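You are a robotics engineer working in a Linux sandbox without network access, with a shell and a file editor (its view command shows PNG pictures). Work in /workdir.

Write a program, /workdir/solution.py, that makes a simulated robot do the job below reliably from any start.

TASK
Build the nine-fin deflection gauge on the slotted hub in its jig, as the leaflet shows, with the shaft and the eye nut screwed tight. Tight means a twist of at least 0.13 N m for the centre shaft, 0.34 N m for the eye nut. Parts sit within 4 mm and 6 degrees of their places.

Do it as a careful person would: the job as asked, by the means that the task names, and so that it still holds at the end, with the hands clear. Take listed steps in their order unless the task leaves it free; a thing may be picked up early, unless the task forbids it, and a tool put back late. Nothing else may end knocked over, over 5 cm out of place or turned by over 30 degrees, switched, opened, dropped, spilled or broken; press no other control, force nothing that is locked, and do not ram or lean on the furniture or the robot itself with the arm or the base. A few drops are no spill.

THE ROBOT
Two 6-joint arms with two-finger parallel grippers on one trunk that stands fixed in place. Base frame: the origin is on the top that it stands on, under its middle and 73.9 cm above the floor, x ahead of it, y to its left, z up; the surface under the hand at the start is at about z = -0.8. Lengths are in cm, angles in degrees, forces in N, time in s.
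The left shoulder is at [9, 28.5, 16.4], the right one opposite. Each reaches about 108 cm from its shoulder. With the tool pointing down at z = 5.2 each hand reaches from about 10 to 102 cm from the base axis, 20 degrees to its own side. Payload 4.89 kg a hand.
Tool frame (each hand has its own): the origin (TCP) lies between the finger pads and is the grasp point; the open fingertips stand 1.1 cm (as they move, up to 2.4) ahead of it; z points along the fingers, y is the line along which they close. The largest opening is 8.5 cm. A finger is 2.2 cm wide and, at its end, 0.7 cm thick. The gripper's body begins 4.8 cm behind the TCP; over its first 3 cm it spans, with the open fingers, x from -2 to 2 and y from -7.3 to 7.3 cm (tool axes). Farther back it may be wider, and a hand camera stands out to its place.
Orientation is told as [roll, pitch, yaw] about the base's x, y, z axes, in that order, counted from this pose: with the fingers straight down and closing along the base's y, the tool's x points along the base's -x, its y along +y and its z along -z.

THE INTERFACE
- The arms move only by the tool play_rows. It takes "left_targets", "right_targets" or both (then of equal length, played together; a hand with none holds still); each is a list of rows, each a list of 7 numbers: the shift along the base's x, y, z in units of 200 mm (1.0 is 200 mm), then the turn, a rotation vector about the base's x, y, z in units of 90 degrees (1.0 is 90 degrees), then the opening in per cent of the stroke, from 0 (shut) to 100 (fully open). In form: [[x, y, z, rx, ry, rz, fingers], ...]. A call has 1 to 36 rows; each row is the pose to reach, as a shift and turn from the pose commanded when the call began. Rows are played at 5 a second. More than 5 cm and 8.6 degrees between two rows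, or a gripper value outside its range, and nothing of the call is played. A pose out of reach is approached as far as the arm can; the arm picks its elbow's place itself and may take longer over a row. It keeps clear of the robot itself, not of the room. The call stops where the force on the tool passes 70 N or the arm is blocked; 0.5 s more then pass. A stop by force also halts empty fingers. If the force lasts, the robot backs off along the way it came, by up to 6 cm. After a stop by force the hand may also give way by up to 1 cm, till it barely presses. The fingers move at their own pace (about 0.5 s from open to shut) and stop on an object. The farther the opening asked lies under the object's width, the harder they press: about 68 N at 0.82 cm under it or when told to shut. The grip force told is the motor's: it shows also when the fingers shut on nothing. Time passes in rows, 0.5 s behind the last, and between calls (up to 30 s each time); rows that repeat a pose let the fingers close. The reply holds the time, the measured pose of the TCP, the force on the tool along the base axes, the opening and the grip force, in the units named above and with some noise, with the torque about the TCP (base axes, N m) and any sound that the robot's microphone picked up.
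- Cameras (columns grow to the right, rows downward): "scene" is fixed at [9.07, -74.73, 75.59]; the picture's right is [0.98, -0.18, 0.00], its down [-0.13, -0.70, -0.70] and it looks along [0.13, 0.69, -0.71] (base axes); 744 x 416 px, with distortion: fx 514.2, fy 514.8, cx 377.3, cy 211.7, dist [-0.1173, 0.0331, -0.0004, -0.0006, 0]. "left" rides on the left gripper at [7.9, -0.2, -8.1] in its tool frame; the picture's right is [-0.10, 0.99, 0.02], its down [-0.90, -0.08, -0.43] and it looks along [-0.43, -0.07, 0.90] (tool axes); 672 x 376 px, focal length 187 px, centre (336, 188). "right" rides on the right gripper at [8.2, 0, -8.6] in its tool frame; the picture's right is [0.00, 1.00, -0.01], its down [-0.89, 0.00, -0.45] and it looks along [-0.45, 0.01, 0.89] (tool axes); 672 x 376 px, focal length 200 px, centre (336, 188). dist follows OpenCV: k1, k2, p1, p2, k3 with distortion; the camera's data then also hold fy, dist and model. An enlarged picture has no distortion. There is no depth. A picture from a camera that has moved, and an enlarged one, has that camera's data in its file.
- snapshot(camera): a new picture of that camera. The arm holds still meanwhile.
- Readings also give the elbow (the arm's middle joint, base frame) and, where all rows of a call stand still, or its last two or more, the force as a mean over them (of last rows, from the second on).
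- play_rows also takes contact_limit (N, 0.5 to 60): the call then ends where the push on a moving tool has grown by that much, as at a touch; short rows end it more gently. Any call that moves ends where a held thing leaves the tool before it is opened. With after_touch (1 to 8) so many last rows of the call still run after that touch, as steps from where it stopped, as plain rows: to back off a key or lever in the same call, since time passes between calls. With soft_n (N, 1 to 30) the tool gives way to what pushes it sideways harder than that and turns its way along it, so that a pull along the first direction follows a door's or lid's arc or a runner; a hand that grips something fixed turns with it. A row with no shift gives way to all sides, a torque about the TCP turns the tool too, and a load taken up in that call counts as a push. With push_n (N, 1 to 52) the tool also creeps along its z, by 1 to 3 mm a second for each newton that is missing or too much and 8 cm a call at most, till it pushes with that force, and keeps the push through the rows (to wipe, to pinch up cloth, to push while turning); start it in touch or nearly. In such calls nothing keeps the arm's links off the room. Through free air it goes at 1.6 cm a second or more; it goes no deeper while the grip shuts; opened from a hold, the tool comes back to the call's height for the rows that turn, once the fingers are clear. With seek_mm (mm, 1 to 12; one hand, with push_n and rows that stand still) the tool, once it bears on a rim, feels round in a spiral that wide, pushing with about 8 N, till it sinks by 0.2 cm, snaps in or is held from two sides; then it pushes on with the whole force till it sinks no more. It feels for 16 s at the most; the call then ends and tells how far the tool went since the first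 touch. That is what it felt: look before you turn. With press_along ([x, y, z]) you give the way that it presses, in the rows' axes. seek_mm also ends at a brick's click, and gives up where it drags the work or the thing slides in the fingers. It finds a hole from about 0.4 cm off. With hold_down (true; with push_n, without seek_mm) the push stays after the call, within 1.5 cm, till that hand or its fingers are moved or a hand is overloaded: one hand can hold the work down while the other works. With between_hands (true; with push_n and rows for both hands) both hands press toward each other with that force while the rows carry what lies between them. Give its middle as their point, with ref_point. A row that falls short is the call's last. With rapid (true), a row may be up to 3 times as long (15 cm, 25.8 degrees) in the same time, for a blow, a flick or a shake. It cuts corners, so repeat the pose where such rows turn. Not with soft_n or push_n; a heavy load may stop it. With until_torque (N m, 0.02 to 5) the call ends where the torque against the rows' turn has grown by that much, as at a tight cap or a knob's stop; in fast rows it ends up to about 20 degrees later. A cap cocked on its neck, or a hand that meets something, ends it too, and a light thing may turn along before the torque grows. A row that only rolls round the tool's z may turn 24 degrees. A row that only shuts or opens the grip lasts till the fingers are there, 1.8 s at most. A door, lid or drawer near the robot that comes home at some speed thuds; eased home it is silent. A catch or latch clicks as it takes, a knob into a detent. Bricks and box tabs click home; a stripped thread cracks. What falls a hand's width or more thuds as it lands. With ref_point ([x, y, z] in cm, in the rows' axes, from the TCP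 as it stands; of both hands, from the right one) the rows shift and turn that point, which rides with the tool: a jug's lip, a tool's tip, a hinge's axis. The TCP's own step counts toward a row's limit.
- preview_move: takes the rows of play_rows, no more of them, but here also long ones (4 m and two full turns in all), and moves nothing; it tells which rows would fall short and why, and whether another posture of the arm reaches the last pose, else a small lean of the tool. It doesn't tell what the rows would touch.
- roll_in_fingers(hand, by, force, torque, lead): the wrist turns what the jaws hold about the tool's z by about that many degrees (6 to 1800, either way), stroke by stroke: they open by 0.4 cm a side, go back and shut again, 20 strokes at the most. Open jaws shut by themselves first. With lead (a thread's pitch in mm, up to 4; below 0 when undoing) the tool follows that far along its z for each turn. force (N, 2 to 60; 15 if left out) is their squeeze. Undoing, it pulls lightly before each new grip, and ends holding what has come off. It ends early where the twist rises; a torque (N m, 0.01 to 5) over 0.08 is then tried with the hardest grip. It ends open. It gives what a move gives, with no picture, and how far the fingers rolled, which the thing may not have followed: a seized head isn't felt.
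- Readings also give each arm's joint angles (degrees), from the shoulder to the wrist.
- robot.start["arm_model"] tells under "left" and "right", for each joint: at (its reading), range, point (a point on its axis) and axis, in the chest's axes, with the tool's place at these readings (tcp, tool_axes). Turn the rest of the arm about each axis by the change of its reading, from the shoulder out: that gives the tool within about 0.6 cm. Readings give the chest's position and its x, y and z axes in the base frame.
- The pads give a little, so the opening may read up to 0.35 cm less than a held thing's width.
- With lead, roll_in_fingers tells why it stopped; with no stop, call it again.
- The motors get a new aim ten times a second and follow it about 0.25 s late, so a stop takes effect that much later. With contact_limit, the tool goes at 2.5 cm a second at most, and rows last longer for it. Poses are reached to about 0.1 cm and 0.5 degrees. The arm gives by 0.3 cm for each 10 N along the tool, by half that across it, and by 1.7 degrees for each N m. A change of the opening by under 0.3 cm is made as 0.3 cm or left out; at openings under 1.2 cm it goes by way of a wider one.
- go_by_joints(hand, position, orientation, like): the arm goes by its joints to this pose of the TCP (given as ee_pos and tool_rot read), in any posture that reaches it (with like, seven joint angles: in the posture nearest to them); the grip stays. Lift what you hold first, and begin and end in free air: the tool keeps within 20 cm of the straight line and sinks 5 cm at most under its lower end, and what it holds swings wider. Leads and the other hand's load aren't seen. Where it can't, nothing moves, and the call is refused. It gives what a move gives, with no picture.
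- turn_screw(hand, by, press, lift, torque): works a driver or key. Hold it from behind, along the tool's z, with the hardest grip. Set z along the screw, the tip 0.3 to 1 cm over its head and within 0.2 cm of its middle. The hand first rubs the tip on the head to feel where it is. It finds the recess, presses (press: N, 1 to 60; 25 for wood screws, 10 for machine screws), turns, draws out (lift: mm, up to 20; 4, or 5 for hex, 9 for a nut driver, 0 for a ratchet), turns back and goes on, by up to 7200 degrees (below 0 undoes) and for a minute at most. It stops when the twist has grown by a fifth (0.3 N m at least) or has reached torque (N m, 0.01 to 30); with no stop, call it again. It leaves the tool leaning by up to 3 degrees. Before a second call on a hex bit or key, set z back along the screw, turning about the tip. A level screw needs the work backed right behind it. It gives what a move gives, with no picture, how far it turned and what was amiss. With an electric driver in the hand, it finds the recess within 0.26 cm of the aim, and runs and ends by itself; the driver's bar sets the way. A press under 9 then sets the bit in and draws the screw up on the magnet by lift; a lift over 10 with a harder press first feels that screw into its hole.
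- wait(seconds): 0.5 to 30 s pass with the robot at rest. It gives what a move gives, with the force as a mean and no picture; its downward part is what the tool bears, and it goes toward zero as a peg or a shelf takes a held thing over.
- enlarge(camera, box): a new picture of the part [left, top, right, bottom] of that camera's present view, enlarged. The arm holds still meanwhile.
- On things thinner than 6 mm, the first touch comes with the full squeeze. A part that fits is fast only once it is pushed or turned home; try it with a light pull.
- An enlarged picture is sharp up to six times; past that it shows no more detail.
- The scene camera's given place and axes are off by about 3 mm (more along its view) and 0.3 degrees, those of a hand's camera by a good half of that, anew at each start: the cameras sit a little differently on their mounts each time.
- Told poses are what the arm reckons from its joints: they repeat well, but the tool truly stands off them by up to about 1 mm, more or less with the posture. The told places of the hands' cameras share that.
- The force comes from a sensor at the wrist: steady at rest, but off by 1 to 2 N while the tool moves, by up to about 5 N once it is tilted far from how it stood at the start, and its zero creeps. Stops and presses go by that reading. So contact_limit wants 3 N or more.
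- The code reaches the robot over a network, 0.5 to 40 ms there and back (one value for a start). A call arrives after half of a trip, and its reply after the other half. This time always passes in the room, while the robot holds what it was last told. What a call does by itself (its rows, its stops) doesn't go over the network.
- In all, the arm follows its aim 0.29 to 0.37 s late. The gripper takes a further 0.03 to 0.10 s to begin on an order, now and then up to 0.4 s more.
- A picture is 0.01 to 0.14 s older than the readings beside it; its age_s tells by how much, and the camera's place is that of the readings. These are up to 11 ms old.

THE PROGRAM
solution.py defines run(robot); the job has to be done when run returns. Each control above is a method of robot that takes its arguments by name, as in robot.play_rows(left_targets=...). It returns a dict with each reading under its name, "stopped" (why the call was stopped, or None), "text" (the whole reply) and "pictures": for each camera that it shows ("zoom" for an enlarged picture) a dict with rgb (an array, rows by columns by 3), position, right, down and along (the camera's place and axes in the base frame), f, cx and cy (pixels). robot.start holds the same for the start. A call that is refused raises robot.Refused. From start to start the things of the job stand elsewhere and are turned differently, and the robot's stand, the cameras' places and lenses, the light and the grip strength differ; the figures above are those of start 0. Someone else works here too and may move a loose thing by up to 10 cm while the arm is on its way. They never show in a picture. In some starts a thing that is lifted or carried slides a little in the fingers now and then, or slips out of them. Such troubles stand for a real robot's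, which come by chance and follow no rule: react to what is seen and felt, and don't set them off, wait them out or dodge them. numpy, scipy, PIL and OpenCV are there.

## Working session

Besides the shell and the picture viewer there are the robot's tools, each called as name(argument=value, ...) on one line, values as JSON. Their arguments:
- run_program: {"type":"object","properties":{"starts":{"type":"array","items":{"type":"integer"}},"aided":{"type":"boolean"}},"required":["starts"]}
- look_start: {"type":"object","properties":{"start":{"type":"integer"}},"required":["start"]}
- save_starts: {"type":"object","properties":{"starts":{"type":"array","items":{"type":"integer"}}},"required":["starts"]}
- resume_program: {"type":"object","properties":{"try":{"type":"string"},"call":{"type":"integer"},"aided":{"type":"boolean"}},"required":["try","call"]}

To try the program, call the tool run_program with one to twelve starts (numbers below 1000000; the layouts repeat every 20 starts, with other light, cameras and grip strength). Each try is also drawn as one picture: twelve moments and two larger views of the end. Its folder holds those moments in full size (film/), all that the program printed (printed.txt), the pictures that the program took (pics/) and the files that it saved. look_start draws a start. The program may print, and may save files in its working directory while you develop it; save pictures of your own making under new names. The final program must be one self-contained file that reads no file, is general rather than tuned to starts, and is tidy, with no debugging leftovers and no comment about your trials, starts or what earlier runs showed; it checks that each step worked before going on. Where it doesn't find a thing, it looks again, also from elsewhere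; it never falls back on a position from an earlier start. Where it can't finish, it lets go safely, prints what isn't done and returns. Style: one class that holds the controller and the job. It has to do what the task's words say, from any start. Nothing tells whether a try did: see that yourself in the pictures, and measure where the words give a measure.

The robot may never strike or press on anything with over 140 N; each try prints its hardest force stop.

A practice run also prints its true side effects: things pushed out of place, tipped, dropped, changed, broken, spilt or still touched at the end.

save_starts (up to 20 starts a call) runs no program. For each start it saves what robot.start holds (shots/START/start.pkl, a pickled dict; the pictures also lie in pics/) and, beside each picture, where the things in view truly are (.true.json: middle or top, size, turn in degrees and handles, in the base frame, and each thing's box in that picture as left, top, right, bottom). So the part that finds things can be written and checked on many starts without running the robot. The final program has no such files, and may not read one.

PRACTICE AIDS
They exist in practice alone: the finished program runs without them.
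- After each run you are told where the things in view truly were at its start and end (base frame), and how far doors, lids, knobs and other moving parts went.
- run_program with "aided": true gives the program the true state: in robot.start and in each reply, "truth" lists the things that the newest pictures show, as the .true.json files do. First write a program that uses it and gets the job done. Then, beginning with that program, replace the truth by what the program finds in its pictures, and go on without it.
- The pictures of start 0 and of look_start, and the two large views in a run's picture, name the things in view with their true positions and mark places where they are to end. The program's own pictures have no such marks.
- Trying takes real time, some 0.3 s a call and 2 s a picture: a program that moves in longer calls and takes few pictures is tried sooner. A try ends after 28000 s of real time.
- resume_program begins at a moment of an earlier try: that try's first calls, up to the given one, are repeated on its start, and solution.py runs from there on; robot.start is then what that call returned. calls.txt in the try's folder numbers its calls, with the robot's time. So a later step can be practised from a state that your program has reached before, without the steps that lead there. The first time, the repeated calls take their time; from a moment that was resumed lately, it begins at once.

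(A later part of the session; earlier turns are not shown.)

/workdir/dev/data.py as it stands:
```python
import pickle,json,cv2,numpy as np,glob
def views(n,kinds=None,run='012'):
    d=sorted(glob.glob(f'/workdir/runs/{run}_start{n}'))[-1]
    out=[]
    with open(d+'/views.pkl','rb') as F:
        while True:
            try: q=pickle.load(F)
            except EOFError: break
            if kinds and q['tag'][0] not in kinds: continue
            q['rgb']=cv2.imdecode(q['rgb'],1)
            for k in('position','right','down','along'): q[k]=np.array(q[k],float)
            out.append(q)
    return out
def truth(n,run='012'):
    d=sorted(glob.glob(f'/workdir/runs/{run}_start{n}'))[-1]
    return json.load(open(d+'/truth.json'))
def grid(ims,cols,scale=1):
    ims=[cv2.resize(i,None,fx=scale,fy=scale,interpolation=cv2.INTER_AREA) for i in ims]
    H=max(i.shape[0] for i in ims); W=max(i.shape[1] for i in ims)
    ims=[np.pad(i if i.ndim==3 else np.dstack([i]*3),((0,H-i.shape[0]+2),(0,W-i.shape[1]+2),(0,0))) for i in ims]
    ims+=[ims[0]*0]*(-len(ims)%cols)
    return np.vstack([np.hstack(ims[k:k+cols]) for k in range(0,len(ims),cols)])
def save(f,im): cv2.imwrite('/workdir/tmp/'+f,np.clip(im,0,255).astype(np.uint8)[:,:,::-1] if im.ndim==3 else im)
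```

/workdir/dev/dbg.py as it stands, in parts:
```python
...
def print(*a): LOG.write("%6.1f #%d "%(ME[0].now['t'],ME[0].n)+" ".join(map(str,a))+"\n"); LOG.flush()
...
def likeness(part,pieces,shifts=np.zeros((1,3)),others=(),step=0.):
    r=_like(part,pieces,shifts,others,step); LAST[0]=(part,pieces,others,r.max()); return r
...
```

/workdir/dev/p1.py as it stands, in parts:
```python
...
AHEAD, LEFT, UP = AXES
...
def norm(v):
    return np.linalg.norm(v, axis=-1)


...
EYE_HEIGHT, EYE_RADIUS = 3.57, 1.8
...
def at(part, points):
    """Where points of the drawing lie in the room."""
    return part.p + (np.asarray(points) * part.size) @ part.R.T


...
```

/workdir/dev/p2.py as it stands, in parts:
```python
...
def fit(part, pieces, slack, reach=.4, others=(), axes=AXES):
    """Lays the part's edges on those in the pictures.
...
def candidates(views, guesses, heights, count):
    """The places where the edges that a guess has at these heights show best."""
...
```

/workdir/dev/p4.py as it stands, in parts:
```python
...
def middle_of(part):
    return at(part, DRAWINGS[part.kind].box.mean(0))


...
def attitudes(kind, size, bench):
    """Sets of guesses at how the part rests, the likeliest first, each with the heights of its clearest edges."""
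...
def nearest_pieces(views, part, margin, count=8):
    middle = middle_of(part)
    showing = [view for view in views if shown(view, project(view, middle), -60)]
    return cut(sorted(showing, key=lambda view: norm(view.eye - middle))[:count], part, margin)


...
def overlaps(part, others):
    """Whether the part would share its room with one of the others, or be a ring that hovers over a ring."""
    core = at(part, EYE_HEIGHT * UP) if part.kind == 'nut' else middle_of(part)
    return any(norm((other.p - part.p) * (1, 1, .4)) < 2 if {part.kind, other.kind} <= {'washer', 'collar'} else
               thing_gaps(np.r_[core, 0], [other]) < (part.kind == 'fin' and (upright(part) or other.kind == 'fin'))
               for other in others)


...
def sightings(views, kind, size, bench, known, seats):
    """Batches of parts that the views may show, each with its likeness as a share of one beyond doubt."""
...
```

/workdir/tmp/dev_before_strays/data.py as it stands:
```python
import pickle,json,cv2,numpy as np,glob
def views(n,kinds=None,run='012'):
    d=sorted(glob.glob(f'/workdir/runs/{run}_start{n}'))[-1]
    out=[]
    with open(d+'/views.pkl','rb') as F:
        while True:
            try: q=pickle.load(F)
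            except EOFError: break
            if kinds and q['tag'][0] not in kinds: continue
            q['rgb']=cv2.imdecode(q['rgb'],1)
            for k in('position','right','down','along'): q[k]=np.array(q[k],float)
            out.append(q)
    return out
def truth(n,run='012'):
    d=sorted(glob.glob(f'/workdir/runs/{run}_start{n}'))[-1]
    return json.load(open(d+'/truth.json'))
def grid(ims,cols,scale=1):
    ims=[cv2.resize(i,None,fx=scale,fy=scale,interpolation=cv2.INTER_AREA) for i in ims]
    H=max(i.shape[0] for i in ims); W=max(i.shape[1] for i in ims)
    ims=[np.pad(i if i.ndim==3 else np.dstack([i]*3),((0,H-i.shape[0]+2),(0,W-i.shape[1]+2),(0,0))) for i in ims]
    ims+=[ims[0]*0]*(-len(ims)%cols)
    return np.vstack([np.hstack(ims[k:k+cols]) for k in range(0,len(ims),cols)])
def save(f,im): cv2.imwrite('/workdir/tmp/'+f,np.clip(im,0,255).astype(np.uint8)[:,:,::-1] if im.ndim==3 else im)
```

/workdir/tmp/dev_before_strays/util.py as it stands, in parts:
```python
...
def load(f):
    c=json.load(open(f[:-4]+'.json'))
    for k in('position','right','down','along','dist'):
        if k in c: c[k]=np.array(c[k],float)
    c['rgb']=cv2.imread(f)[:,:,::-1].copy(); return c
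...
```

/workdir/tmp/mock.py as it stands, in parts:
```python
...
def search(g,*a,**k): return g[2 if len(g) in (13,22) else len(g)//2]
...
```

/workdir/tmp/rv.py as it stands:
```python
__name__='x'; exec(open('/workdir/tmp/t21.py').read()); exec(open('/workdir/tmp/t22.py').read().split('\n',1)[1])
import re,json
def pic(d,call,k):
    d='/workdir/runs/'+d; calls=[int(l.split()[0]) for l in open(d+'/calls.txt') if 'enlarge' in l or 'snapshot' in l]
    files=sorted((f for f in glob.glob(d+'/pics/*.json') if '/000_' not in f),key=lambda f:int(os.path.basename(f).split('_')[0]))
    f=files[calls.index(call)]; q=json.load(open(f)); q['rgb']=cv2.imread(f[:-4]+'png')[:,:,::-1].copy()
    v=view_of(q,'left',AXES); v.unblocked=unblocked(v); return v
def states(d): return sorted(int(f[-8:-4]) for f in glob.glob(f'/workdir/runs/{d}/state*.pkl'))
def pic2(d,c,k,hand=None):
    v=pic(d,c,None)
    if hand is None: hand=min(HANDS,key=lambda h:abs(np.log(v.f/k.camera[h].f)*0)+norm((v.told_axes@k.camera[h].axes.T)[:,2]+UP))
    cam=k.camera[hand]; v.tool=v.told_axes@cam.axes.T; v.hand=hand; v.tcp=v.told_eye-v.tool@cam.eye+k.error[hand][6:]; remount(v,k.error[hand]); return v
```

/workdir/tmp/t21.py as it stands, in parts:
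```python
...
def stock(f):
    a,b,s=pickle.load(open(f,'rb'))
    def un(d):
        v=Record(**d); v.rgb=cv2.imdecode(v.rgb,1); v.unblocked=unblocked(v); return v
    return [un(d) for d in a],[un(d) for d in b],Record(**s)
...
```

```bash
cd /workdir && ls runs/027_start170 | grep -v -E '^o[0-9]|^state' | head -30; ls runs/023_start303 | grep -v -E '^o[0-9]|^state' | head; for d in runs/*; do f=$(ls $d/stock*.pkl 2>/dev/null | head -1); [ -n "$f" ] && echo $f; done | wc -l; cat tmp/t21.py tmp/t22.py; cat dev/p3.py
```

```text
calls.txt
film
film.png
log.txt
pics
printed.txt
room.npz
solution.py
stock0097.pkl
stock0120.pkl
stock0191.pkl
stock0383.pkl
stock0441.pkl
stock0499.pkl
stock0512.pkl
stock0571.pkl
stock0629.pkl
stock0687.pkl
stock0746.pkl
stock0804.pkl
stock0862.pkl
stock0921.pkl
stock0979.pkl
stock1037.pkl
calls.txt
film
film.png
pics
printed.txt
solution.py
79
exec(open('/workdir/dev/t.py').read())
import pickle,glob
def stock(f):
    a,b,s=pickle.load(open(f,'rb'))
    def un(d):
        v=Record(**d); v.rgb=cv2.imdecode(v.rgb,1); v.unblocked=unblocked(v); return v
    return [un(d) for d in a],[un(d) for d in b],Record(**s)
if __name__=='__main__':
    vs,ov,s=stock('/workdir/runs/017_start103/stock0089.pkl')
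    save('a.png',grid([v.rgb for v in vs[:12]],3,.7))
exec(open('/workdir/dev/t.py').read())
import pickle
class K(GaugeBuilder):
    def __init__(s,d,n):
        vars(s).update(pickle.load(open(f'/workdir/runs/{d}/state{n:04d}.pkl','rb'))); z=np.load(f'/workdir/runs/{d}/room.npz'); s.room=Record(floor=z['floor'],distance=z['distance'].astype(np.float32))
        s.P={h:tuple(a[0] for a in poses(h,PARKED[None])) for h in HANDS}
    def pose(s,h): return s.P[h]
    def width(s,h): return s.opening[h]
    def play(s,h,p,R,**o):
        q=posture(h,p,R); b=arm_balls(h,q,s.opening[h])[0]; o=s.arm(OTHER[h])
        D=norm(b[:,:,None,:3]-o[:,:3])-b[:,:,None,3]-o[:,3]; i=np.unravel_index(D.argmin(),D.shape)
        print('   ',h,'rows',len(p),'top %.0f'%p[:,2].max(),'gap %.1f'%D.min(),[int(k) for k in i],'crowd %.2f'%s.crowding(h,q,s.opening[h],beside=o).max(),'end',q[-1].round()); s.P[h]=p[-1],R[-1]
if __name__=='__main__':
  for P in ([0.,10,72,0,0,0],):
    PARKED=np.array(P); print(P)
    k=K('017_start107',397); part=[p for p in k.loose if p.kind=='collar'][0]; w=k.plan_grasp(part); print(w.hand,w.cost)
    k.opening[w.hand]=w.opening; k.go(w.hand,w.hover,w.R); k.load[w.hand]=in_tool(part,w.p,w.R); seat=k.best_seat(w.hand,k.load[w.hand])[1]; p,R=carrying(k.load[w.hand],seat); k.go(w.hand,p+4*UP,R)
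    import glob; n=sorted(int(f[-8:-4]) for f in glob.glob('/workdir/runs/017_start109/state*.pkl') if int(f[-8:-4])<317)[-1]
    k=K('017_start109',n); part=[p for p in k.loose if p.kind=='fin'][0]; w=k.plan_grasp(part); print(w.hand,w.cost)
    k.opening[w.hand]=w.opening; k.go(w.hand,w.hover,w.R); k.load[w.hand]=in_tool(part,w.p,w.R); k.loose=[p for p in k.loose if p is not part]; seat=k.best_seat(w.hand,k.load[w.hand])[1]; p,R=carrying(k.load[w.hand],seat); k.go(w.hand,p+5.5*UP,R)
    for hub in ((27,13,6),(24,15,6)):
      k.P={h:tuple(a[0] for a in poses(h,PARKED[None])) for h in HANDS}; hub=np.array(hub,float); az=posture('right',hub,FINGERS_DOWN)[0]; k.opening['right']=8.5; k.load=dict.fromkeys(HANDS); k.loose=[];k.built=[];k.racks=[]; k.room=room_map([],0,[])
      for yaw,d,t in CALIBRATION[3:]:
        R=downward(az+yaw,t); k.go('right',hub-d*R[:,2],R)
# ---------------------------------------------------------------- the arms

HANDS = ('left', 'right')
OTHER = {'left': 'right', 'right': 'left'}
INWARD = {'left': -1, 'right': 1}
SHOULDER = {hand: np.array([6., -42. * INWARD[hand], 16.4]) for hand in HANDS}
UPPER_ARM, FOREARM, WRIST_ASIDE, WRIST_AHEAD, TOOL_LENGTH = 42.5, 39.2, 13.4, 10., 24.2
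STROKE, ROW_SHIFT, ROW_TURN = 8.5, 4.4, 7.8
FINGERS_DOWN = np.diag([-1., 1., -1.])


def downward(yaw, tilt=0.):
    return turn(UP, yaw) @ turn(LEFT, tilt) @ FINGERS_DOWN


def fingertip(opening):
    """How far the fingertips stand ahead of the TCP."""
    return np.sqrt(5.7 ** 2 - (opening / 2 - .62) ** 2) - 3.3


def posture(hand, p, R):
    """Poses in the arm's own terms: azimuth, stretch, height, and the wrist's pitch, roll and spin."""
    wrist = p - TOOL_LENGTH * R[..., 2] - SHOULDER[hand]
    radius = np.maximum(norm(wrist[..., :2]), WRIST_ASIDE + .1)
    azimuth = bearing(wrist) - INWARD[hand] * np.degrees(np.arcsin(WRIST_ASIDE / radius))
    angles = Rotation.from_matrix(turn(UP, -azimuth) @ R @ FINGERS_DOWN).as_euler('YXZ', degrees=True)
    return np.stack([wrap(azimuth), np.sqrt(radius ** 2 - WRIST_ASIDE ** 2), p[..., 2], *angles.T], -1)


def poses(hand, q):
    """The tool's places and axes for rows of postures."""
    R = turn(UP, q[:, 0]) @ Rotation.from_euler('YXZ', q[:, 3:], degrees=True).as_matrix() @ FINGERS_DOWN
    p = SHOULDER[hand] + q[:, 1:2] * heading(q[:, 0]) + WRIST_ASIDE * heading(q[:, 0] + 90 * INWARD[hand])
    return (p + TOOL_LENGTH * R[:, :, 2]) * LEVEL + q[:, 2:3] * UP, R


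def wrist_in_plane(q):
    """How far ahead of and above the shoulder the forearm ends."""
    pitch, roll = np.radians(q[:, 3:5].T)
    return (q[:, 1] - WRIST_AHEAD * np.cos(pitch),
            q[:, 2] + TOOL_LENGTH * np.cos(pitch) * np.cos(roll) + WRIST_AHEAD * np.sin(pitch) - SHOULDER['left'][2])


def overreach(q):
    ahead, above = wrist_in_plane(q)
    return np.maximum(ahead - np.sqrt(np.maximum((UPPER_ARM + FOREARM - .7) ** 2 - above ** 2, 0)), 0)


def arm_angles(q):
    """The upper arm's lean and the elbow's bend."""
    ahead, above = wrist_in_plane(q)
    span = np.clip(np.hypot(ahead, above), 4, UPPER_ARM + FOREARM - 1e-6)
    lean = np.arctan2(ahead, above) - np.arccos((span ** 2 + UPPER_ARM ** 2 - FOREARM ** 2) / (2 * span * UPPER_ARM))
    return np.degrees([lean, np.arccos((span ** 2 - UPPER_ARM ** 2 - FOREARM ** 2) / (2 * UPPER_ARM * FOREARM))])


def between(hand, start, end):
    """Rows of postures within reach from the start to the end, the last one twice."""
    def rows(count):
        q = np.linspace(start, end, count + 1)
        q[:, 1] -= overreach(q)
        return q
    p, R = poses(hand, rows(20))
    longest = max(norm(np.diff(p, axis=0)).max() / ROW_SHIFT, norm(turn_of(R[1:] @ R[:-1].mT)).max() / ROW_TURN)
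    q = rows(int(20 * longest) + 1)
    return np.r_[q[1:], q[-1:]]


def through(hand, *corners):
    legs = [between(hand, a, b) for a, b in pairwise(corners) if abs(a - b).max() > 1e-6]
    return np.concatenate(legs or [corners[:1]])


def hand_balls(opening):
    """Balls that fill the fingers (first), the gripper and its camera, in the tool's axes."""
    tip, half = fingertip(opening), opening / 2
    finger = (.4, .4, .4), (.5, 1.2, .5), (.65, 2.2, .65), (.7, 3.3, .7), (1.4, 4.5, .7), (2.6, 5.1, .7), (4.1, 5.7, .7)
    fingers = [(x * (1.1 - r), y * (half + out), tip - back, r) for x, y, (out, back, r) in product((1, -1), (1, -1), finger)]
    links = [(0, y * across, z, 2) for y, (across, z) in
             product((1, -1), ((2.9 + .6 * half, tip - 7.4), (4.2 + .25 * half, -7), (1.5, -6.8), (4.3, -9.5)))]
    body = [(0, 0, -12, 4), (0, 0, -15, 4.4), (0, 0, -19, 4.2), (0, 0, -24.2, 4.5),
            (8.2, 0, -9, 2.1), (5.5, 0, -12, 2), (-4.3, 0, -12.5, 2.2)]
    return np.array(fingers + links + body)


FINGERS, HAND, LOWER_ARM, TRUNK = np.s_[:, :28], np.s_[:, :47], np.s_[:, :53], np.s_[:, 53:]
MAST = np.array([(0, 0, 1, 6), (0, 0, 8, 6)] + [(2 - z / 5, 0, z, 3.) for z in range(14, 100, 4)])
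STAND = np.r_[MAST, [(6, y, z, 7.) for y in (42, -42) for z in (2, 9, 16)]]


def arm_balls(hand, q, opening, load=np.zeros((0, 4))):
    """For rows of postures, balls that fill the arm from the fingertips to the shoulder, and its load."""
    p, R = poses(hand, q)
    out, aside = heading(q[:, 0]), heading(q[:, 0] + 90 * INWARD[hand])
    ahead, above = wrist_in_plane(q)
    lean = np.radians(arm_angles(q)[0])[:, None]
    wrist = SHOULDER[hand] + ahead[:, None] * out + above[:, None] * UP
    upper = UPPER_ARM * (np.sin(lean) * out + np.cos(lean) * UP)
    elbow = SHOULDER[hand] + upper
    links = ([((wrist + WRIST_ASIDE * aside + p - TOOL_LENGTH * R[:, :, 2]) / 2, 4.2)]
             + [(wrist + d * aside, 5) for d in (WRIST_ASIDE, 6.5, -.5)]
             + [(wrist + t * (elbow - wrist), 4.2) for t in np.arange(1, 7) / 7]
             + [(elbow + d * aside, 6) for d in (2.7, 14.5)]
             + [(SHOULDER[hand] + 13.8 * aside + t * upper, 5.2) for t in np.arange(1, 6) / 6]
             + [(SHOULDER[hand] + d * aside, 6) for d in (6, 11, 15.8)])
    links = np.stack([np.c_[centre, np.full(len(q), r)] for centre, r in links], 1)

    def carried(balls):
        return np.concatenate([p[:, None] + balls[:, :3] @ R.mT,
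                               np.broadcast_to(balls[:, 3:], (len(q), len(balls), 1))], 2)
    return np.concatenate([carried(hand_balls(opening)), links], 1), carried(load)


def gaps(balls, others):
    """For each ball, the gap to the nearest of the others."""
    squares = (balls[..., :3] ** 2).sum(-1)[..., None] + (others[:, :3] ** 2).sum(1) - 2 * balls[..., :3] @ others[:, :3].T
    return (np.sqrt(abs(squares)) - others[:, 3]).min(-1) - balls[..., 3]


# ---------------------------------------------------------------- the room

CEILING = 34
CYLINDERS = {'hub': [(5.6, -6.3, 0), (1.6, 0, .7), (.5, 0, 2.2)],
             'shaft': [(1.3, 0, 11.6), (.75, 11.6, 16.8)], 'cap': [(5.6, 0, 2.4), (1.6, 0, 4.1)],
             'washer': [(1.75, 0, .5)], 'collar': [(2.05, 0, .9)], 'nut': [(1.4, 0, 1.4)]}
BOXES = {'fin': [((0, -.3, 0), (2.3, .3, 14.3)), ((0, -.3, 2.2), (5.15, .3, 12.1))],
         'rack': [((-3.2, -2.8, -.8), (5.4, 2.8, 0)), ((-2.1, -2.15, -.8), (4.35, 2.15, 1.85))],
         'nut': [((-2.3, -.5, 1.4), (2.3, .5, 5.9))],
         'board': [((-12.3, -3.43, 0), (12.3, 3.43, BOARD_HEIGHT)), ((-9.6, -.6, 0), (9.6, .6, 2.55))],
         'jig': [((-5.2, -7.4, 0), (5.2, 7.4, 1.5))]}


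def block_gap(excess):
    return norm(np.maximum(excess, 0)) + np.minimum(excess.max(-1), 0)


def thing_gaps(balls, parts):
    """For each ball, the gap to the nearest of these things, if that is under 6 cm."""
    flat = balls.reshape(-1, 4)
    gap = np.full(len(flat), 6.)
    for part in parts:
        near = np.flatnonzero(norm(flat[:, :3] - part.p) < 26 + flat[:, 3])
        q = (flat[near, :3] - part.p) @ part.R
        excesses = [np.c_[norm(q[:, :2]) - r * part.size[0], np.maximum(low * part.size[2] - q[:, 2], q[:, 2] - high * part.size[2])]
                    for r, low, high in CYLINDERS.get(part.kind, ())]
        excesses += [np.maximum(low * part.size - q, q - high * part.size) for low, high in BOXES.get(part.kind, ())]
        for excess in excesses:
            gap[near] = np.minimum(gap[near], block_gap(excess) - flat[near, 3])
    return gap.reshape(balls.shape[:-1])


def hulls(part):
    """The corners of the blocks that enclose the thing."""
    rim = heading(np.arange(12) * 30.)
    return ([at(part, np.concatenate([r * rim + z * UP for z in ends])) for r, *ends in CYLINDERS.get(part.kind, ())]
            + [at(part, list(product(*zip(*box)))) for box in BOXES.get(part.kind, ())])


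def bare_wood(view, z):
    """The pixels that have the colour of the bench top."""
    red, green, blue = cv2.split(np.log(blur(view.rgb.astype(np.float32), .8) + 3))
    hues = red - blue, green - (red + blue) / 2
    middle = np.array([5, -40, z]), (45, 80), 1
    valid = from_above(view, view.unblocked, *middle) > 0
    counts, *edges = np.histogram2d(*[from_above(view, hue, *middle)[valid] for hue in hues], 80, ((.1, 1.7), (-.4, .4)))
    cell = np.unravel_index(blur(counts, 2.5).argmax(), counts.shape)
    warm, tint = (hue - edge[i:i + 2].mean() for hue, edge, i in zip(hues, edges, cell))
    mask = ((warm > -.16) & (warm < .22) & (abs(tint) < .08)).astype(np.uint8)
    return cv2.morphologyEx(cv2.medianBlur(mask, 3), cv2.MORPH_OPEN, np.ones((5, 5))) * view.unblocked


def room_map(views, z, parts):
    """From each 1 cm cell the distance to anything unknown, below zero inside it.

    Something stands wherever the views show neither bare wood nor a known thing, and it is taken
    to reach up as far as no view sees the wood through it.  Beyond the bench it counts as a wall.
    """
    floor, cells = CORNER + z * UP, EXTENT[:2]
    clear, covered = np.zeros(EXTENT[::-1], np.uint8), np.zeros(cells[::-1], np.uint8)
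    for view in views:
        other = view.unblocked * (1 - view.wood)
        for corners in (corners for part in parts for corners in hulls(part)):
            pixels = cv2.convexHull(np.clip(project(view, corners), -9999, 9999).round().astype(np.int32))
            cv2.polylines(cv2.fillConvexPoly(other, pixels, 0), [pixels], True, 0, 5)
        covered += from_above(view, other, floor, cells, 1)
        for level in range(min(CEILING, int(view.eye[2] - z - 3))):
            clear[level] += from_above(view, view.wood, floor + level * UP, cells, 1)
    x, y = np.meshgrid(*(CORNER[i] + np.arange(cells[i]) for i in (0, 1)))
    foot = (covered >= 3 + 3 * clear[0].astype(int)) & (x > np.where(abs(abs(y) - 42) < 11, 17, 8))
    foot = ndimage.binary_opening(foot, np.ones((3, 3)))
    near, taken = ndimage.binary_dilation(foot), np.zeros(clear.shape, bool)
    taken[0] = foot
    for level in range(1, CEILING):
        taken[level] = ndimage.binary_dilation(taken[level - 1]) & (near if level < 22 else foot) & (clear[level] == 0)
    if len(wood := np.argwhere(ndimage.binary_opening(clear[0] > covered, np.ones((7, 7))))):
        bench = cv2.fillConvexPoly(np.zeros_like(covered), cv2.convexHull(wood[:, ::-1].astype(np.int32)), 1)
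        taken |= foot & (bench == 0)
    distance = ndimage.distance_transform_edt(~taken) - ndimage.distance_transform_edt(taken)
    return Record(floor=floor, distance=distance.astype(np.float32))


def room_gaps(room, balls):
    cell = np.moveaxis(balls[..., 2::-1] - room.floor[::-1], -1, 0)
    return ndimage.map_coordinates(room.distance, cell, order=1, mode='nearest') - balls[..., 3]
```

```bash
cd /workdir && cat dev/t.py; cat > tmp/t51.py <<'E'
import re,glob,os,pickle,numpy as np
out={}
for d in sorted(glob.glob('/workdir/runs/*')):
    st=sorted(glob.glob(d+'/stock*.pkl'))
    if not st or not os.path.exists(d+'/log.txt'): continue
    T={}
    for l in open(d+'/log.txt'):
        m=re.search(r'measure ([\d.]+) (\w+) at \[([^\]]*)\]',l)
        if m and float(m[1])>.55 and m[2]!='fin' and m[2] not in T: T[m[2]]=(np.array(m[3].split(),float),float(m[1]))
    out[st[0]]=T
    print(os.path.basename(d),{k:(v[0].round(1).tolist(),v[1]) for k,v in T.items() if k in('washer',)})
pickle.dump(out,open('/workdir/tmp/truth_first.pkl','wb'))
E
python tmp/t51.py
```

```text
import sys,os,time; sys.path.insert(0,'/workdir/dev')
from data import *
for _f in ('p1','p2','p3','p4','p5'):
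    if os.path.exists(f'/workdir/dev/{_f}.py'): exec(compile(open(f'/workdir/dev/{_f}.py').read(),f'/workdir/dev/{_f}.py','exec'))
np.set_printoptions(precision=3,suppress=True,linewidth=170)
def V(n,kinds,hand=None,err=None,run='012'):
    out=[]
    for q in views(n,kinds,run):
        if hand and q['hand']!=hand: continue
        v=view_of(q,q['hand'],q['R']); v.truth=q['truth']; v.tcp=q['tcp']; v.w=q['w']; v.tag=q['tag'][0]
        if err is not None: remount(v,np.r_[err[q['hand']],0,0,0])
        v.blind=np.concatenate([arm_balls(v.hand,posture(v.hand,v.tcp,v.tool)[None],v.w)[0][0],arm_balls(OTHER[v.hand],posture(OTHER[v.hand],np.array([34,36.*INWARD[v.hand],40]),downward(0.))[None],8.5)[0][0],STAND]); v.blind=v.blind[norm(v.blind[:,:3]-v.eye)>v.blind[:,3]+1]
        v.unblocked=unblocked(v); out.append(v)
    return out
def facts(n,run='012'):
    T=truth(n,run); g=lambda s:[t for t in T if t['name']==s]
    S=g('nose cap')[0]['size'][0]/11.16; K=g('centre shaft')[0]['size'][2]/16.8
    return g,np.array([S,S,K]),g('red collar')[0]['foot_top_z'][0]
def overlay(parts,v,size=420,others=(),dots=True):
    k=size/max(v.rgb.shape[:2]); im=cv2.resize(v.rgb,None,fx=k,fy=k,interpolation=cv2.INTER_CUBIC)
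    im=np.clip(im*min(2.2,210/np.percentile(im,98)),0,255).astype(np.uint8)
    for part in parts if dots else ():
        P,T,A=seen_edges(part,v,others)
        for u in (project(v,P)+.5)*k-.5: cv2.circle(im,(int(round(u[0]*16)),int(round(u[1]*16))),10,(0,255,0),-1,cv2.LINE_AA,4)
    return im
NAMES={'cap':'nose cap','shaft':'centre shaft','washer':'brass washer','collar':'red collar','nut':'eye nut','fin':'gauge fin'}
def true_thing(k,t,size):
    c=np.array(t['centre'])
    if k=='nut':
        a=np.radians(t['tilt']); ax=heading(t['yaw']-90.)*np.sin(a)+UP*np.cos(a); R=frame(ax,np.cross(UP,ax)); return thing(k,c-ax*3*size[2],R,size)
    if k=='fin': return thing(k,c-heading(t['yaw'])*FIN_WIDTH/2*size[0]-UP*FIN_HEIGHT/2*size[2],turn(UP,t['yaw']),size)
    return thing(k,[*c[:2],t['foot_top_z'][0]],AXES,size)
016_start101 {'washer': ([25.3, -9.6, -0.1], 0.71)}
016_start110 {'washer': ([53.1, -2.5, -0.8], 0.75)}
016_start113 {'washer': ([15.9, 0.6, -0.7], 0.65)}
017_start103 {}
017_start104 {'washer': ([54.4, -1.7, -0.2], 0.7)}
017_start106 {'washer': ([45.1, 4.0, -0.9], 0.73)}
017_start107 {'washer': ([18.3, -27.6, -0.6], 0.72)}
017_start109 {}
018_start100 {'washer': ([43.6, 17.0, -0.8], 0.65)}
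018_start102 {'washer': ([6.6, -8.4, -0.7], 0.57)}
018_start103 {}
018_start105 {}
018_start107 {'washer': ([18.3, -27.6, -0.6], 0.71)}
018_start108 {'washer': ([34.8, -1.1, -0.6], 0.73)}
018_start109 {'washer': ([37.2, 7.9, -0.9], 0.73)}
018_start112 {'washer': ([31.2, -18.5, -0.3], 0.65)}
018_start114 {'washer': ([25.5, -17.0, -0.6], 0.64)}
018_start115 {'washer': ([40.2, 6.8, -0.6], 0.73)}
019_start103 {'washer': ([52.1, -40.7, -0.2], 0.74)}
019_start105 {'washer': ([4.0, -25.8, -0.1], 0.81)}
019_start111 {'washer': ([45.6, -17.1, -0.1], 0.71)}
019_start113 {'washer': ([15.9, 0.7, -0.8], 0.65)}
019_start114 {}
019_start115 {'washer': ([40.2, 6.8, -0.6], 0.74)}
019_start116 {'washer': ([50.5, -0.5, -0.4], 0.57)}
019_start117 {'washer': ([22.2, -52.2, -0.8], 0.75)}
019_start118 {'washer': ([25.4, 2.0, -0.4], 0.72)}
019_start119 {'washer': ([40.2, -14.9, -0.7], 0.75)}
020_start120 {}
020_start121 {}
020_start122 {}
020_start123 {}
020_start124 {}
020_start126 {}
020_start127 {}
020_start128 {}
022_start120 {}
022_start121 {}
022_start123 {}
022_start129 {}
022_start130 {'washer': ([53.2, -2.5, -1.0], 0.72)}
022_start132 {}
022_start135 {'washer': ([40.1, 6.8, -0.6], 0.77)}
022_start137 {'washer': ([22.2, -52.2, -0.7], 0.75)}
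024_start301 {'washer': ([25.4, -9.7, -0.1], 0.76)}
024_start303 {'washer': ([23.1, -37.6, 3.5], 0.75)}
024_start305 {'washer': ([4.1, -25.7, -0.0], 0.78)}
025_start141 {}
025_start142 {}
025_start144 {}
025_start145 {}
025_start147 {}
025_start148 {}
025_start150 {}
025_start152 {}
025_start154 {}
025_start156 {}
025_start158 {}
025_start159 {}
026_start160 {'washer': ([43.6, 17.1, -0.6], 0.72)}
026_start161 {'washer': ([25.4, -9.7, -0.2], 0.62)}
026_start163 {'washer': ([52.0, -40.6, -0.1], 0.72)}
026_start165 {'washer': ([4.0, -25.7, -0.1], 0.72)}
026_start166 {'washer': ([45.2, 4.0, -1.0], 0.79)}
026_start168 {'washer': ([34.8, -1.2, -0.6], 0.74)}
026_start171 {'washer': ([45.5, -17.1, -0.1], 0.65)}
026_start173 {'washer': ([15.9, 0.6, -0.7], 0.73)}
026_start175 {'washer': ([39.9, 6.4, -0.6], 0.63)}
026_start177 {'washer': ([22.3, -52.4, -0.7], 0.76)}
027_start162 {'washer': ([6.5, -8.5, -0.8], 0.77)}
027_start164 {}
027_start167 {}
027_start169 {}
027_start170 {}
027_start172 {'washer': ([31.1, -18.4, -0.2], 0.77)}
027_start174 {'washer': ([25.5, -17.0, -0.4], 0.69)}
027_start176 {'washer': ([50.8, -0.7, -0.3], 0.56)}
027_start178 {'washer': ([25.4, 2.1, -0.5], 0.75)}
027_start179 {}
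```

```bash
cd /workdir && cat > tmp/t52.py <<'E'
__name__='x'; exec(open('/workdir/tmp/rv.py').read())
W={0:(43.6,17.0),1:(25.3,-9.6),2:(6.6,-8.4),3:(52.1,-40.7),4:(54.4,-1.7),5:(4.0,-25.8),6:(45.1,4.0),7:(18.3,-27.6),8:(34.8,-1.1),9:(37.2,7.9),10:(53.1,-2.5),11:(45.6,-17.1),12:(31.2,-18.5),13:(15.9,.6),14:(25.5,-17.0),15:(40.2,6.8),16:(50.5,-.5),17:(22.2,-52.2),18:(25.4,2.0),19:(40.2,-14.9)}
files=list(pickle.load(open('/workdir/tmp/truth_first.pkl','rb')))
for f in files[int(sys.argv[1])::2]:
    d=f.split('/')[-2]; n=int(d.split('start')[1]); st=states(d)
    if not st or d<'018': continue
    vs,ov,s=stock(f); k=pickle.load(open(f'/workdir/runs/{d}/state{st[0]:04d}.pkl','rb'))
    known=k['built']+[p for p in k['loose'] if p.kind!='washer']
    t0=time.time(); res=[]
    for bi,b in enumerate(sightings(vs,'washer',s.size,s.bench,known,[])):
        for i,(p,sh) in enumerate(b): res.append((sh,bi,i,p))
    tr=[r for r in res if norm(r[3].p[:2]-W[n%20])<1.2 and r[1]==0]; fa=sorted([r for r in res if norm(r[3].p[:2]-W[n%20])>2],key=lambda r:-r[0])
    print(d,'true',[(round(r[0],2),r[2]) for r in tr],'false',[(round(r[0],2),r[1],r[3].p.round().astype(int).tolist()) for r in fa[:3]],'%.1fs'%(time.time()-t0),flush=True)
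E
export OMP_NUM_THREADS=1; (python tmp/t52.py 0 > tmp/o0.txt 2>&1 &  python tmp/t52.py 1 > tmp/o1.txt 2>&1; wait); sort tmp/o0.txt tmp/o1.txt | sed 's/np.float64//g'
```

```text
018_start100 true [((1.36), 0)] false [((0.87), 1, [13, -1, 0]), ((0.82), 2, [13, -1, 2]), ((0.66), 3, [52, 34, 18])] 3.6s
018_start102 true [((1.19), 0)] false [((0.83), 1, [32, -22, 0]), ((0.62), 0, [34, 4, -1]), ((0.58), 1, [59, 55, 0])] 3.6s
018_start103 true [((0.94), 0)] false [((0.76), 1, [33, -11, 2]), ((0.6), 0, [33, -11, 0]), ((0.58), 2, [33, -10, 3])] 3.0s
018_start105 true [((1.35), 0)] false [((0.93), 1, [13, -19, 1]), ((0.77), 2, [13, -18, 2]), ((0.65), 0, [32, -1, 0])] 3.3s
018_start107 true [((1.3), 0)] false [((0.82), 1, [35, -41, 1]), ((0.74), 2, [34, -40, 2]), ((0.48), 3, [69, -36, 21])] 3.2s
018_start108 true [((1.08), 0)] false [((0.87), 1, [44, 3, 0]), ((0.66), 2, [43, 2, 2]), ((0.56), 1, [30, 3, 0])] 3.5s
018_start109 true [((1.22), 0)] false [((0.86), 1, [39, -2, 0]), ((0.63), 0, [31, 2, -1]), ((0.51), 1, [24, 0, 0])] 3.2s
018_start112 true [((1.36), 0)] false [((0.94), 2, [78, -68, 2]), ((0.92), 1, [80, -69, 1]), ((0.91), 2, [2, -24, 2])] 3.1s
018_start114 true [((0.89), 0)] false [((0.68), 0, [21, -27, 0]), ((0.62), 2, [21, -26, 2]), ((0.57), 0, [30, 13, 0])] 3.1s
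018_start115 true [((1.27), 0)] false [((0.82), 2, [23, -7, 2]), ((0.66), 1, [24, -7, 0]), ((0.54), 0, [28, 3, -1])] 3.2s
019_start103 true [((1.18), 0)] false [((0.75), 2, [32, -11, 2]), ((0.73), 0, [34, -11, 0]), ((0.52), 0, [37, -10, 0])] 3.3s
019_start105 true [((1.4), 0)] false [((0.88), 1, [13, -19, 1]), ((0.75), 2, [13, -18, 2]), ((0.65), 0, [32, -1, 0])] 3.2s
019_start111 true [((1.2), 0)] false [((0.91), 1, [37, -46, 1]), ((0.8), 2, [37, -45, 2]), ((0.64), 1, [78, -47, 1])] 3.3s
019_start113 true [((1.23), 0)] false [((0.63), 2, [27, -32, 2]), ((0.5), 0, [31, -5, -1]), ((0.48), 0, [23, -3, -1])] 3.3s
019_start114 true [((0.88), 0)] false [((0.71), 0, [21, -27, 0]), ((0.63), 2, [21, -26, 2]), ((0.58), 1, [31, 2, 1])] 3.2s
019_start115 true [((1.26), 0)] false [((0.84), 2, [23, -7, 2]), ((0.67), 1, [24, -7, 0]), ((0.55), 0, [28, 3, -1])] 3.2s
019_start116 true [((1.07), 0)] false [((0.8), 1, [13, -12, 1]), ((0.75), 2, [13, -12, 2]), ((0.74), 0, [13, -13, 0])] 4.1s
019_start117 true [((1.36), 0)] false [((0.75), 1, [35, -44, 0]), ((0.66), 2, [35, -43, 2]), ((0.58), 0, [37, -12, -1])] 3.3s
019_start118 true [((1.34), 0)] false [((0.89), 1, [49, -7, 0]), ((0.75), 2, [49, -7, 2]), ((0.73), 0, [50, -7, 0])] 3.5s
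019_start119 true [((1.29), 0)] false [((0.93), 1, [48, -8, 0]), ((0.78), 2, [47, -8, 2]), ((0.7), 2, [51, -36, 2])] 3.5s
020_start120 true [((1.35), 0)] false [((0.96), 1, [13, -1, 1]), ((0.95), 2, [13, -1, 2]), ((0.62), 0, [23, 9, -1])] 3.4s
020_start121 true [((1.35), 0)] false [((0.85), 1, [32, -41, 1]), ((0.73), 2, [32, -40, 2]), ((0.58), 3, [76, -36, 18])] 3.7s
020_start122 true [((1.25), 0)] false [((0.79), 2, [31, -22, 2]), ((0.69), 0, [32, -22, -1]), ((0.67), 0, [35, 5, -1])] 3.5s
020_start123 true [((1.37), 0)] false [((0.88), 1, [34, -11, 1]), ((0.68), 2, [32, -11, 2]), ((0.67), 3, [52, 41, 19])] 3.5s
020_start124 true [((1.3), 0)] false [((0.82), 1, [39, -15, 1]), ((0.65), 2, [38, -15, 3]), ((0.57), 0, [34, -8, 0])] 3.3s
020_start126 true [((1.21), 0)] false [((0.75), 0, [27, -27, -1]), ((0.53), 0, [30, 1, -1]), ((0.52), 1, [30, 1, 0])] 3.1s
020_start127 true [((1.15), 0)] false [((0.74), 2, [33, -40, 2]), ((0.71), 1, [33, -41, 1]), ((0.5), 0, [33, 2, -1])] 3.4s
020_start128 true [((1.28), 0)] false [((0.93), 1, [44, 2, 0]), ((0.6), 0, [30, 3, -1]), ((0.55), 0, [38, 5, -1])] 3.3s
022_start120 true [((1.37), 0)] false [((0.97), 1, [13, -1, 0]), ((0.95), 2, [13, -1, 2]), ((0.6), 3, [10, -1, 18])] 3.4s
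022_start121 true [((1.35), 0)] false [((0.82), 1, [32, -41, 1]), ((0.73), 2, [32, -40, 2]), ((0.58), 3, [76, -36, 18])] 3.5s
022_start123 true [((1.38), 0)] false [((0.82), 1, [33, -11, 1]), ((0.69), 3, [52, 41, 19]), ((0.64), 2, [32, -11, 3])] 3.2s
022_start129 true [((1.1), 0)] false [((0.86), 1, [39, -2, 0]), ((0.69), 0, [31, 2, -1]), ((0.63), 1, [31, 2, 0])] 3.0s
022_start130 true [((1.35), 0)] false [((0.88), 1, [25, -16, 0]), ((0.67), 2, [26, -15, 2]), ((0.66), 0, [81, -42, -1])] 3.3s
022_start132 true [((1.34), 0)] false [((0.83), 2, [78, -68, 2]), ((0.83), 0, [81, -70, 0]), ((0.82), 1, [80, -69, 1])] 2.9s
022_start135 true [((1.23), 0)] false [((0.81), 2, [23, -7, 2]), ((0.65), 3, [52, 38, 17]), ((0.55), 3, [11, -1, 17])] 3.3s
022_start137 true [((1.29), 0)] false [((0.76), 1, [35, -44, 0]), ((0.67), 2, [34, -43, 2]), ((0.66), 0, [71, -36, -1])] 3.2s
024_start301 true [((1.33), 0)] false [((0.88), 1, [33, -41, 1]), ((0.71), 2, [32, -40, 2]), ((0.52), 0, [34, -6, 0])] 3.2s
024_start303 true [((0.89), 0)] false [((0.77), 1, [33, -11, 1]), ((0.63), 2, [32, -11, 2]), ((0.51), 1, [37, -9, 1])] 3.0s
024_start305 true [((1.25), 0)] false [((1.02), 1, [12, -18, 1]), ((0.69), 2, [13, -18, 2]), ((0.58), 0, [32, -1, 0])] 3.2s
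025_start141 true [((1.35), 0)] false [((0.97), 1, [32, -41, 1]), ((0.64), 3, [77, -36, 18]), ((0.64), 2, [32, -40, 2])] 3.2s
025_start142 true [((1.37), 0)] false [((0.64), 0, [35, 4, -1]), ((0.52), 0, [27, 3, -1]), ((0.5), 3, [5, -11, 19])] 3.4s
025_start144 true [((1.33), 0)] false [((0.79), 1, [39, -15, 1]), ((0.59), 0, [35, -8, 0]), ((0.58), 2, [38, -15, 3])] 3.2s
025_start145 true [((1.1), 0)] false [((0.95), 1, [13, -18, 1]), ((0.9), 0, [13, -19, 0]), ((0.74), 2, [13, -18, 2])] 3.2s
025_start147 true [((1.27), 0)] false [((0.75), 1, [33, -41, 1]), ((0.74), 2, [33, -39, 2]), ((0.47), 3, [69, -36, 21])] 3.3s
025_start148 true [((1.22), 0)] false [((0.85), 1, [44, 3, 0]), ((0.73), 2, [43, 2, 2]), ((0.57), 0, [30, 3, -1])] 3.3s
025_start150 true [((1.13), 0)] false [((0.87), 1, [25, -16, 0]), ((0.79), 2, [25, -15, 2]), ((0.64), 0, [38, -10, -1])] 3.2s
025_start152 true [((1.32), 0)] false [((0.95), 2, [1, -23, 2]), ((0.88), 1, [1, -24, 1]), ((0.58), 0, [34, -1, 0])] 3.0s
025_start154 true [((1.06), 0)] false [((0.58), 0, [21, -26, 0]), ((0.54), 0, [31, 2, 0]), ((0.53), 2, [21, -26, 2])] 3.3s
025_start156 true [((0.92), 1)] false [((0.9), 2, [13, -11, 2]), ((0.85), 1, [14, -11, 1]), ((0.79), 0, [14, -11, 0])] 3.4s
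025_start158 true [((0.94), 0)] false [((0.68), 3, [56, 41, 16]), ((0.64), 2, [49, -8, 2]), ((0.57), 3, [73, -40, 16])] 3.1s
025_start159 true [((0.94), 0)] false [((0.85), 2, [47, -8, 2]), ((0.83), 1, [47, -8, 0]), ((0.6), 0, [34, -6, -1])] 3.1s
026_start160 true [((1.24), 0)] false [((0.88), 1, [13, -1, 0]), ((0.85), 2, [13, -1, 2]), ((0.56), 0, [23, 9, -1])] 3.3s
026_start161 true [((1.12), 0)] false [((0.89), 1, [32, -41, 1]), ((0.68), 2, [32, -40, 2]), ((0.55), 3, [76, -37, 18])] 3.2s
026_start163 true [((1.34), 0)] false [((0.64), 2, [32, -10, 3]), ((0.6), 2, [51, -39, 2]), ((0.54), 0, [37, -10, 0])] 3.1s
026_start165 true [((1.15), 0)] false [((0.88), 1, [12, -18, 1]), ((0.74), 2, [13, -18, 2]), ((0.57), 0, [32, -1, 0])] 3.3s
026_start166 true [((1.43), 0)] false [((0.76), 0, [27, -27, -1]), ((0.59), 0, [30, 1, -1]), ((0.55), 1, [30, 1, 0])] 3.3s
026_start168 true [((1.24), 0)] false [((0.93), 1, [44, 3, 0]), ((0.62), 2, [43, 2, 2]), ((0.55), 0, [30, 3, -1])] 3.1s
026_start171 true [((1.29), 0)] false [((0.78), 1, [37, -46, 1]), ((0.72), 2, [37, -45, 2]), ((0.61), 0, [39, -7, 0])] 3.1s
026_start173 true [((1.24), 0)] false [((0.61), 2, [27, -32, 2]), ((0.52), 2, [67, -62, 2]), ((0.47), 0, [69, -64, -1])] 3.3s
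026_start175 true [((1.16), 0)] false [((0.78), 2, [24, -7, 2]), ((0.78), 1, [24, -7, 0]), ((0.62), 3, [11, -1, 17])] 3.3s
026_start177 true [((1.3), 0)] false [((0.91), 1, [35, -44, 0]), ((0.78), 2, [35, -43, 2]), ((0.53), 0, [37, -12, -1])] 3.3s
027_start162 true [((1.39), 0)] false [((0.79), 2, [31, -22, 2]), ((0.72), 0, [32, -23, -1]), ((0.65), 0, [34, 4, -1])] 3.1s
027_start164 true [((1.17), 0)] false [((0.87), 1, [39, -15, 1]), ((0.56), 2, [38, -15, 3]), ((0.56), 0, [35, -8, 0])] 2.9s
027_start167 true [((1.42), 0)] false [((0.79), 2, [34, -40, 2]), ((0.64), 1, [35, -40, 1]), ((0.53), 3, [70, -45, 21])] 3.2s
027_start169 true [((1.26), 0)] false [((0.89), 1, [39, -2, 0]), ((0.75), 2, [38, -2, 1]), ((0.71), 0, [31, 2, -1])] 2.8s
027_start170 true [((0.71), 0)] false [((0.85), 1, [25, -16, 0]), ((0.55), 0, [38, -10, -1]), ((0.55), 0, [35, 2, -1])] 3.1s
027_start172 true [((1.34), 0)] false [((0.95), 0, [81, -70, 0]), ((0.95), 2, [79, -68, 2]), ((0.95), 1, [80, -69, 1])] 2.9s
027_start174 true [((1.32), 0)] false [((0.61), 0, [21, -27, 0]), ((0.58), 2, [21, -26, 2]), ((0.56), 0, [31, 2, 0])] 3.2s
027_start176 true [((1.07), 0)] false [((0.9), 1, [13, -12, 1]), ((0.88), 2, [13, -12, 2]), ((0.69), 0, [13, -13, 0])] 3.1s
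027_start178 true [((1.39), 0)] false [((0.64), 2, [49, -7, 2]), ((0.61), 3, [79, -41, 16]), ((0.61), 0, [34, -4, 0])] 3.0s
027_start179 true [((1.3), 0)] false [((0.89), 1, [48, -7, 0]), ((0.75), 2, [47, -7, 2]), ((0.54), 3, [81, -45, 18])] 3.4s
```

```bash
cd /workdir && cat > tmp/t53.py <<'E'
exec(open('/workdir/tmp/t52.py').read().split('files=')[0])
_tones=tones; G=[1]
def tones(rgb): return _tones(rgb)*G[0]
for d in '027_start170 018_start114 024_start303 025_start156 025_start158 025_start159 027_start176 027_start172 024_start305 025_start154'.split()[int(sys.argv[1])::2]:
    f=sorted(glob.glob(f'/workdir/runs/{d}/stock*.pkl'))[0]; n=int(d.split('start')[1]); st=states(d)
    vs,ov,s=stock(f); k=pickle.load(open(f'/workdir/runs/{d}/state{st[0]:04d}.pkl','rb'))
    known=k['built']+[p for p in k['loose'] if p.kind!='washer']; nut=[p for p in known if p.kind=='nut'][0]
    G[0]=1; C=[c for g,h in attitudes('washer',s.size,s.bench) for c in candidates(vs,g,h,8) if not overlaps(c,known)]
    out=[]
    for G[0] in (1,1.5,2,3):
        R=[]
        for c in C:
            pc=nearest_pieces(vs,c,.5); p=fit(c,pc,[.5,.5,.2,0,0,0],.3); R.append((likeness(p,pc)[0],norm(p.p[:2]-W[n%20]),norm(middle_of(p)-at(nut,EYE_HEIGHT*UP))))
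        R=np.array(R); out.append('g%.1f T %.2f nut %.2f else %.2f'%(G[0],R[R[:,1]<1,0].max(),R[R[:,2]<2.5,0].max(initial=0),R[(R[:,1]>2.5)&(R[:,2]>2.5),0].max()))
    G[0]=1; kn=[p for p in known if p.kind!='nut']
    N=np.array([(sh,norm(at(p,EYE_HEIGHT*UP)-at(nut,EYE_HEIGHT*UP)),norm(at(p,EYE_HEIGHT*UP)[:2]-W[n%20])) for b in sightings(vs,'nut',s.size,s.bench,kn,[]) for p,sh in b])
    print(d,' | '.join(out),'|| nut T %.2f atwasher %.2f else %.2f'%(N[N[:,1]<2,0].max(),N[N[:,2]<3,0].max(initial=0),N[N[:,1]>4,0].max()),flush=True)
E
export OMP_NUM_THREADS=1; (python tmp/t53.py 0 > tmp/o0.txt 2>&1 &  python tmp/t53.py 1 > tmp/o1.txt 2>&1; wait); sort tmp/o0.txt tmp/o1.txt
```

```text
018_start114 g1.0 T 0.52 nut 0.39 else 0.33 | g1.5 T 0.58 nut 0.42 else 0.37 | g2.0 T 0.61 nut 0.44 else 0.39 | g3.0 T 0.64 nut 0.45 else 0.40 || nut T 1.15 atwasher 0.00 else 0.63
024_start303 g1.0 T 0.52 nut 0.45 else 0.30 | g1.5 T 0.58 nut 0.50 else 0.33 | g2.0 T 0.62 nut 0.53 else 0.36 | g3.0 T 0.65 nut 0.56 else 0.39 || nut T 1.22 atwasher 0.18 else 0.61
024_start305 g1.0 T 0.72 nut 0.59 else 0.34 | g1.5 T 0.78 nut 0.62 else 0.37 | g2.0 T 0.81 nut 0.64 else 0.38 | g3.0 T 0.82 nut 0.65 else 0.40 || nut T 1.31 atwasher 0.53 else 0.53
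025_start154 g1.0 T 0.61 nut 0.33 else 0.31 | g1.5 T 0.68 nut 0.37 else 0.35 | g2.0 T 0.71 nut 0.39 else 0.37 | g3.0 T 0.73 nut 0.41 else 0.39 || nut T 0.80 atwasher 0.00 else 0.66
025_start156 g1.0 T 0.53 nut 0.52 else 0.34 | g1.5 T 0.60 nut 0.56 else 0.38 | g2.0 T 0.63 nut 0.58 else 0.40 | g3.0 T 0.65 nut 0.60 else 0.42 || nut T 1.34 atwasher 0.00 else 0.57
025_start158 g1.0 T 0.54 nut 0.48 else 0.39 | g1.5 T 0.60 nut 0.52 else 0.43 | g2.0 T 0.63 nut 0.55 else 0.44 | g3.0 T 0.65 nut 0.56 else 0.46 || nut T 1.34 atwasher 0.50 else 0.68
025_start159 g1.0 T 0.55 nut 0.49 else 0.35 | g1.5 T 0.61 nut 0.54 else 0.39 | g2.0 T 0.64 nut 0.57 else 0.40 | g3.0 T 0.67 nut 0.60 else 0.41 || nut T 1.40 atwasher 0.31 else 0.65
027_start170 g1.0 T 0.41 nut 0.49 else 0.32 | g1.5 T 0.48 nut 0.54 else 0.37 | g2.0 T 0.51 nut 0.56 else 0.40 | g3.0 T 0.54 nut 0.58 else 0.43 || nut T 1.31 atwasher 0.00 else 0.57
027_start172 g1.0 T 0.78 nut 0.45 else 0.55 | g1.5 T 0.81 nut 0.51 else 0.59 | g2.0 T 0.82 nut 0.53 else 0.61 | g3.0 T 0.83 nut 0.55 else 0.62 || nut T 1.21 atwasher 0.00 else 0.59
027_start176 g1.0 T 0.62 nut 0.52 else 0.34 | g1.5 T 0.70 nut 0.57 else 0.38 | g2.0 T 0.73 nut 0.59 else 0.40 | g3.0 T 0.76 nut 0.61 else 0.42 || nut T 1.28 atwasher 0.00 else 0.55
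```

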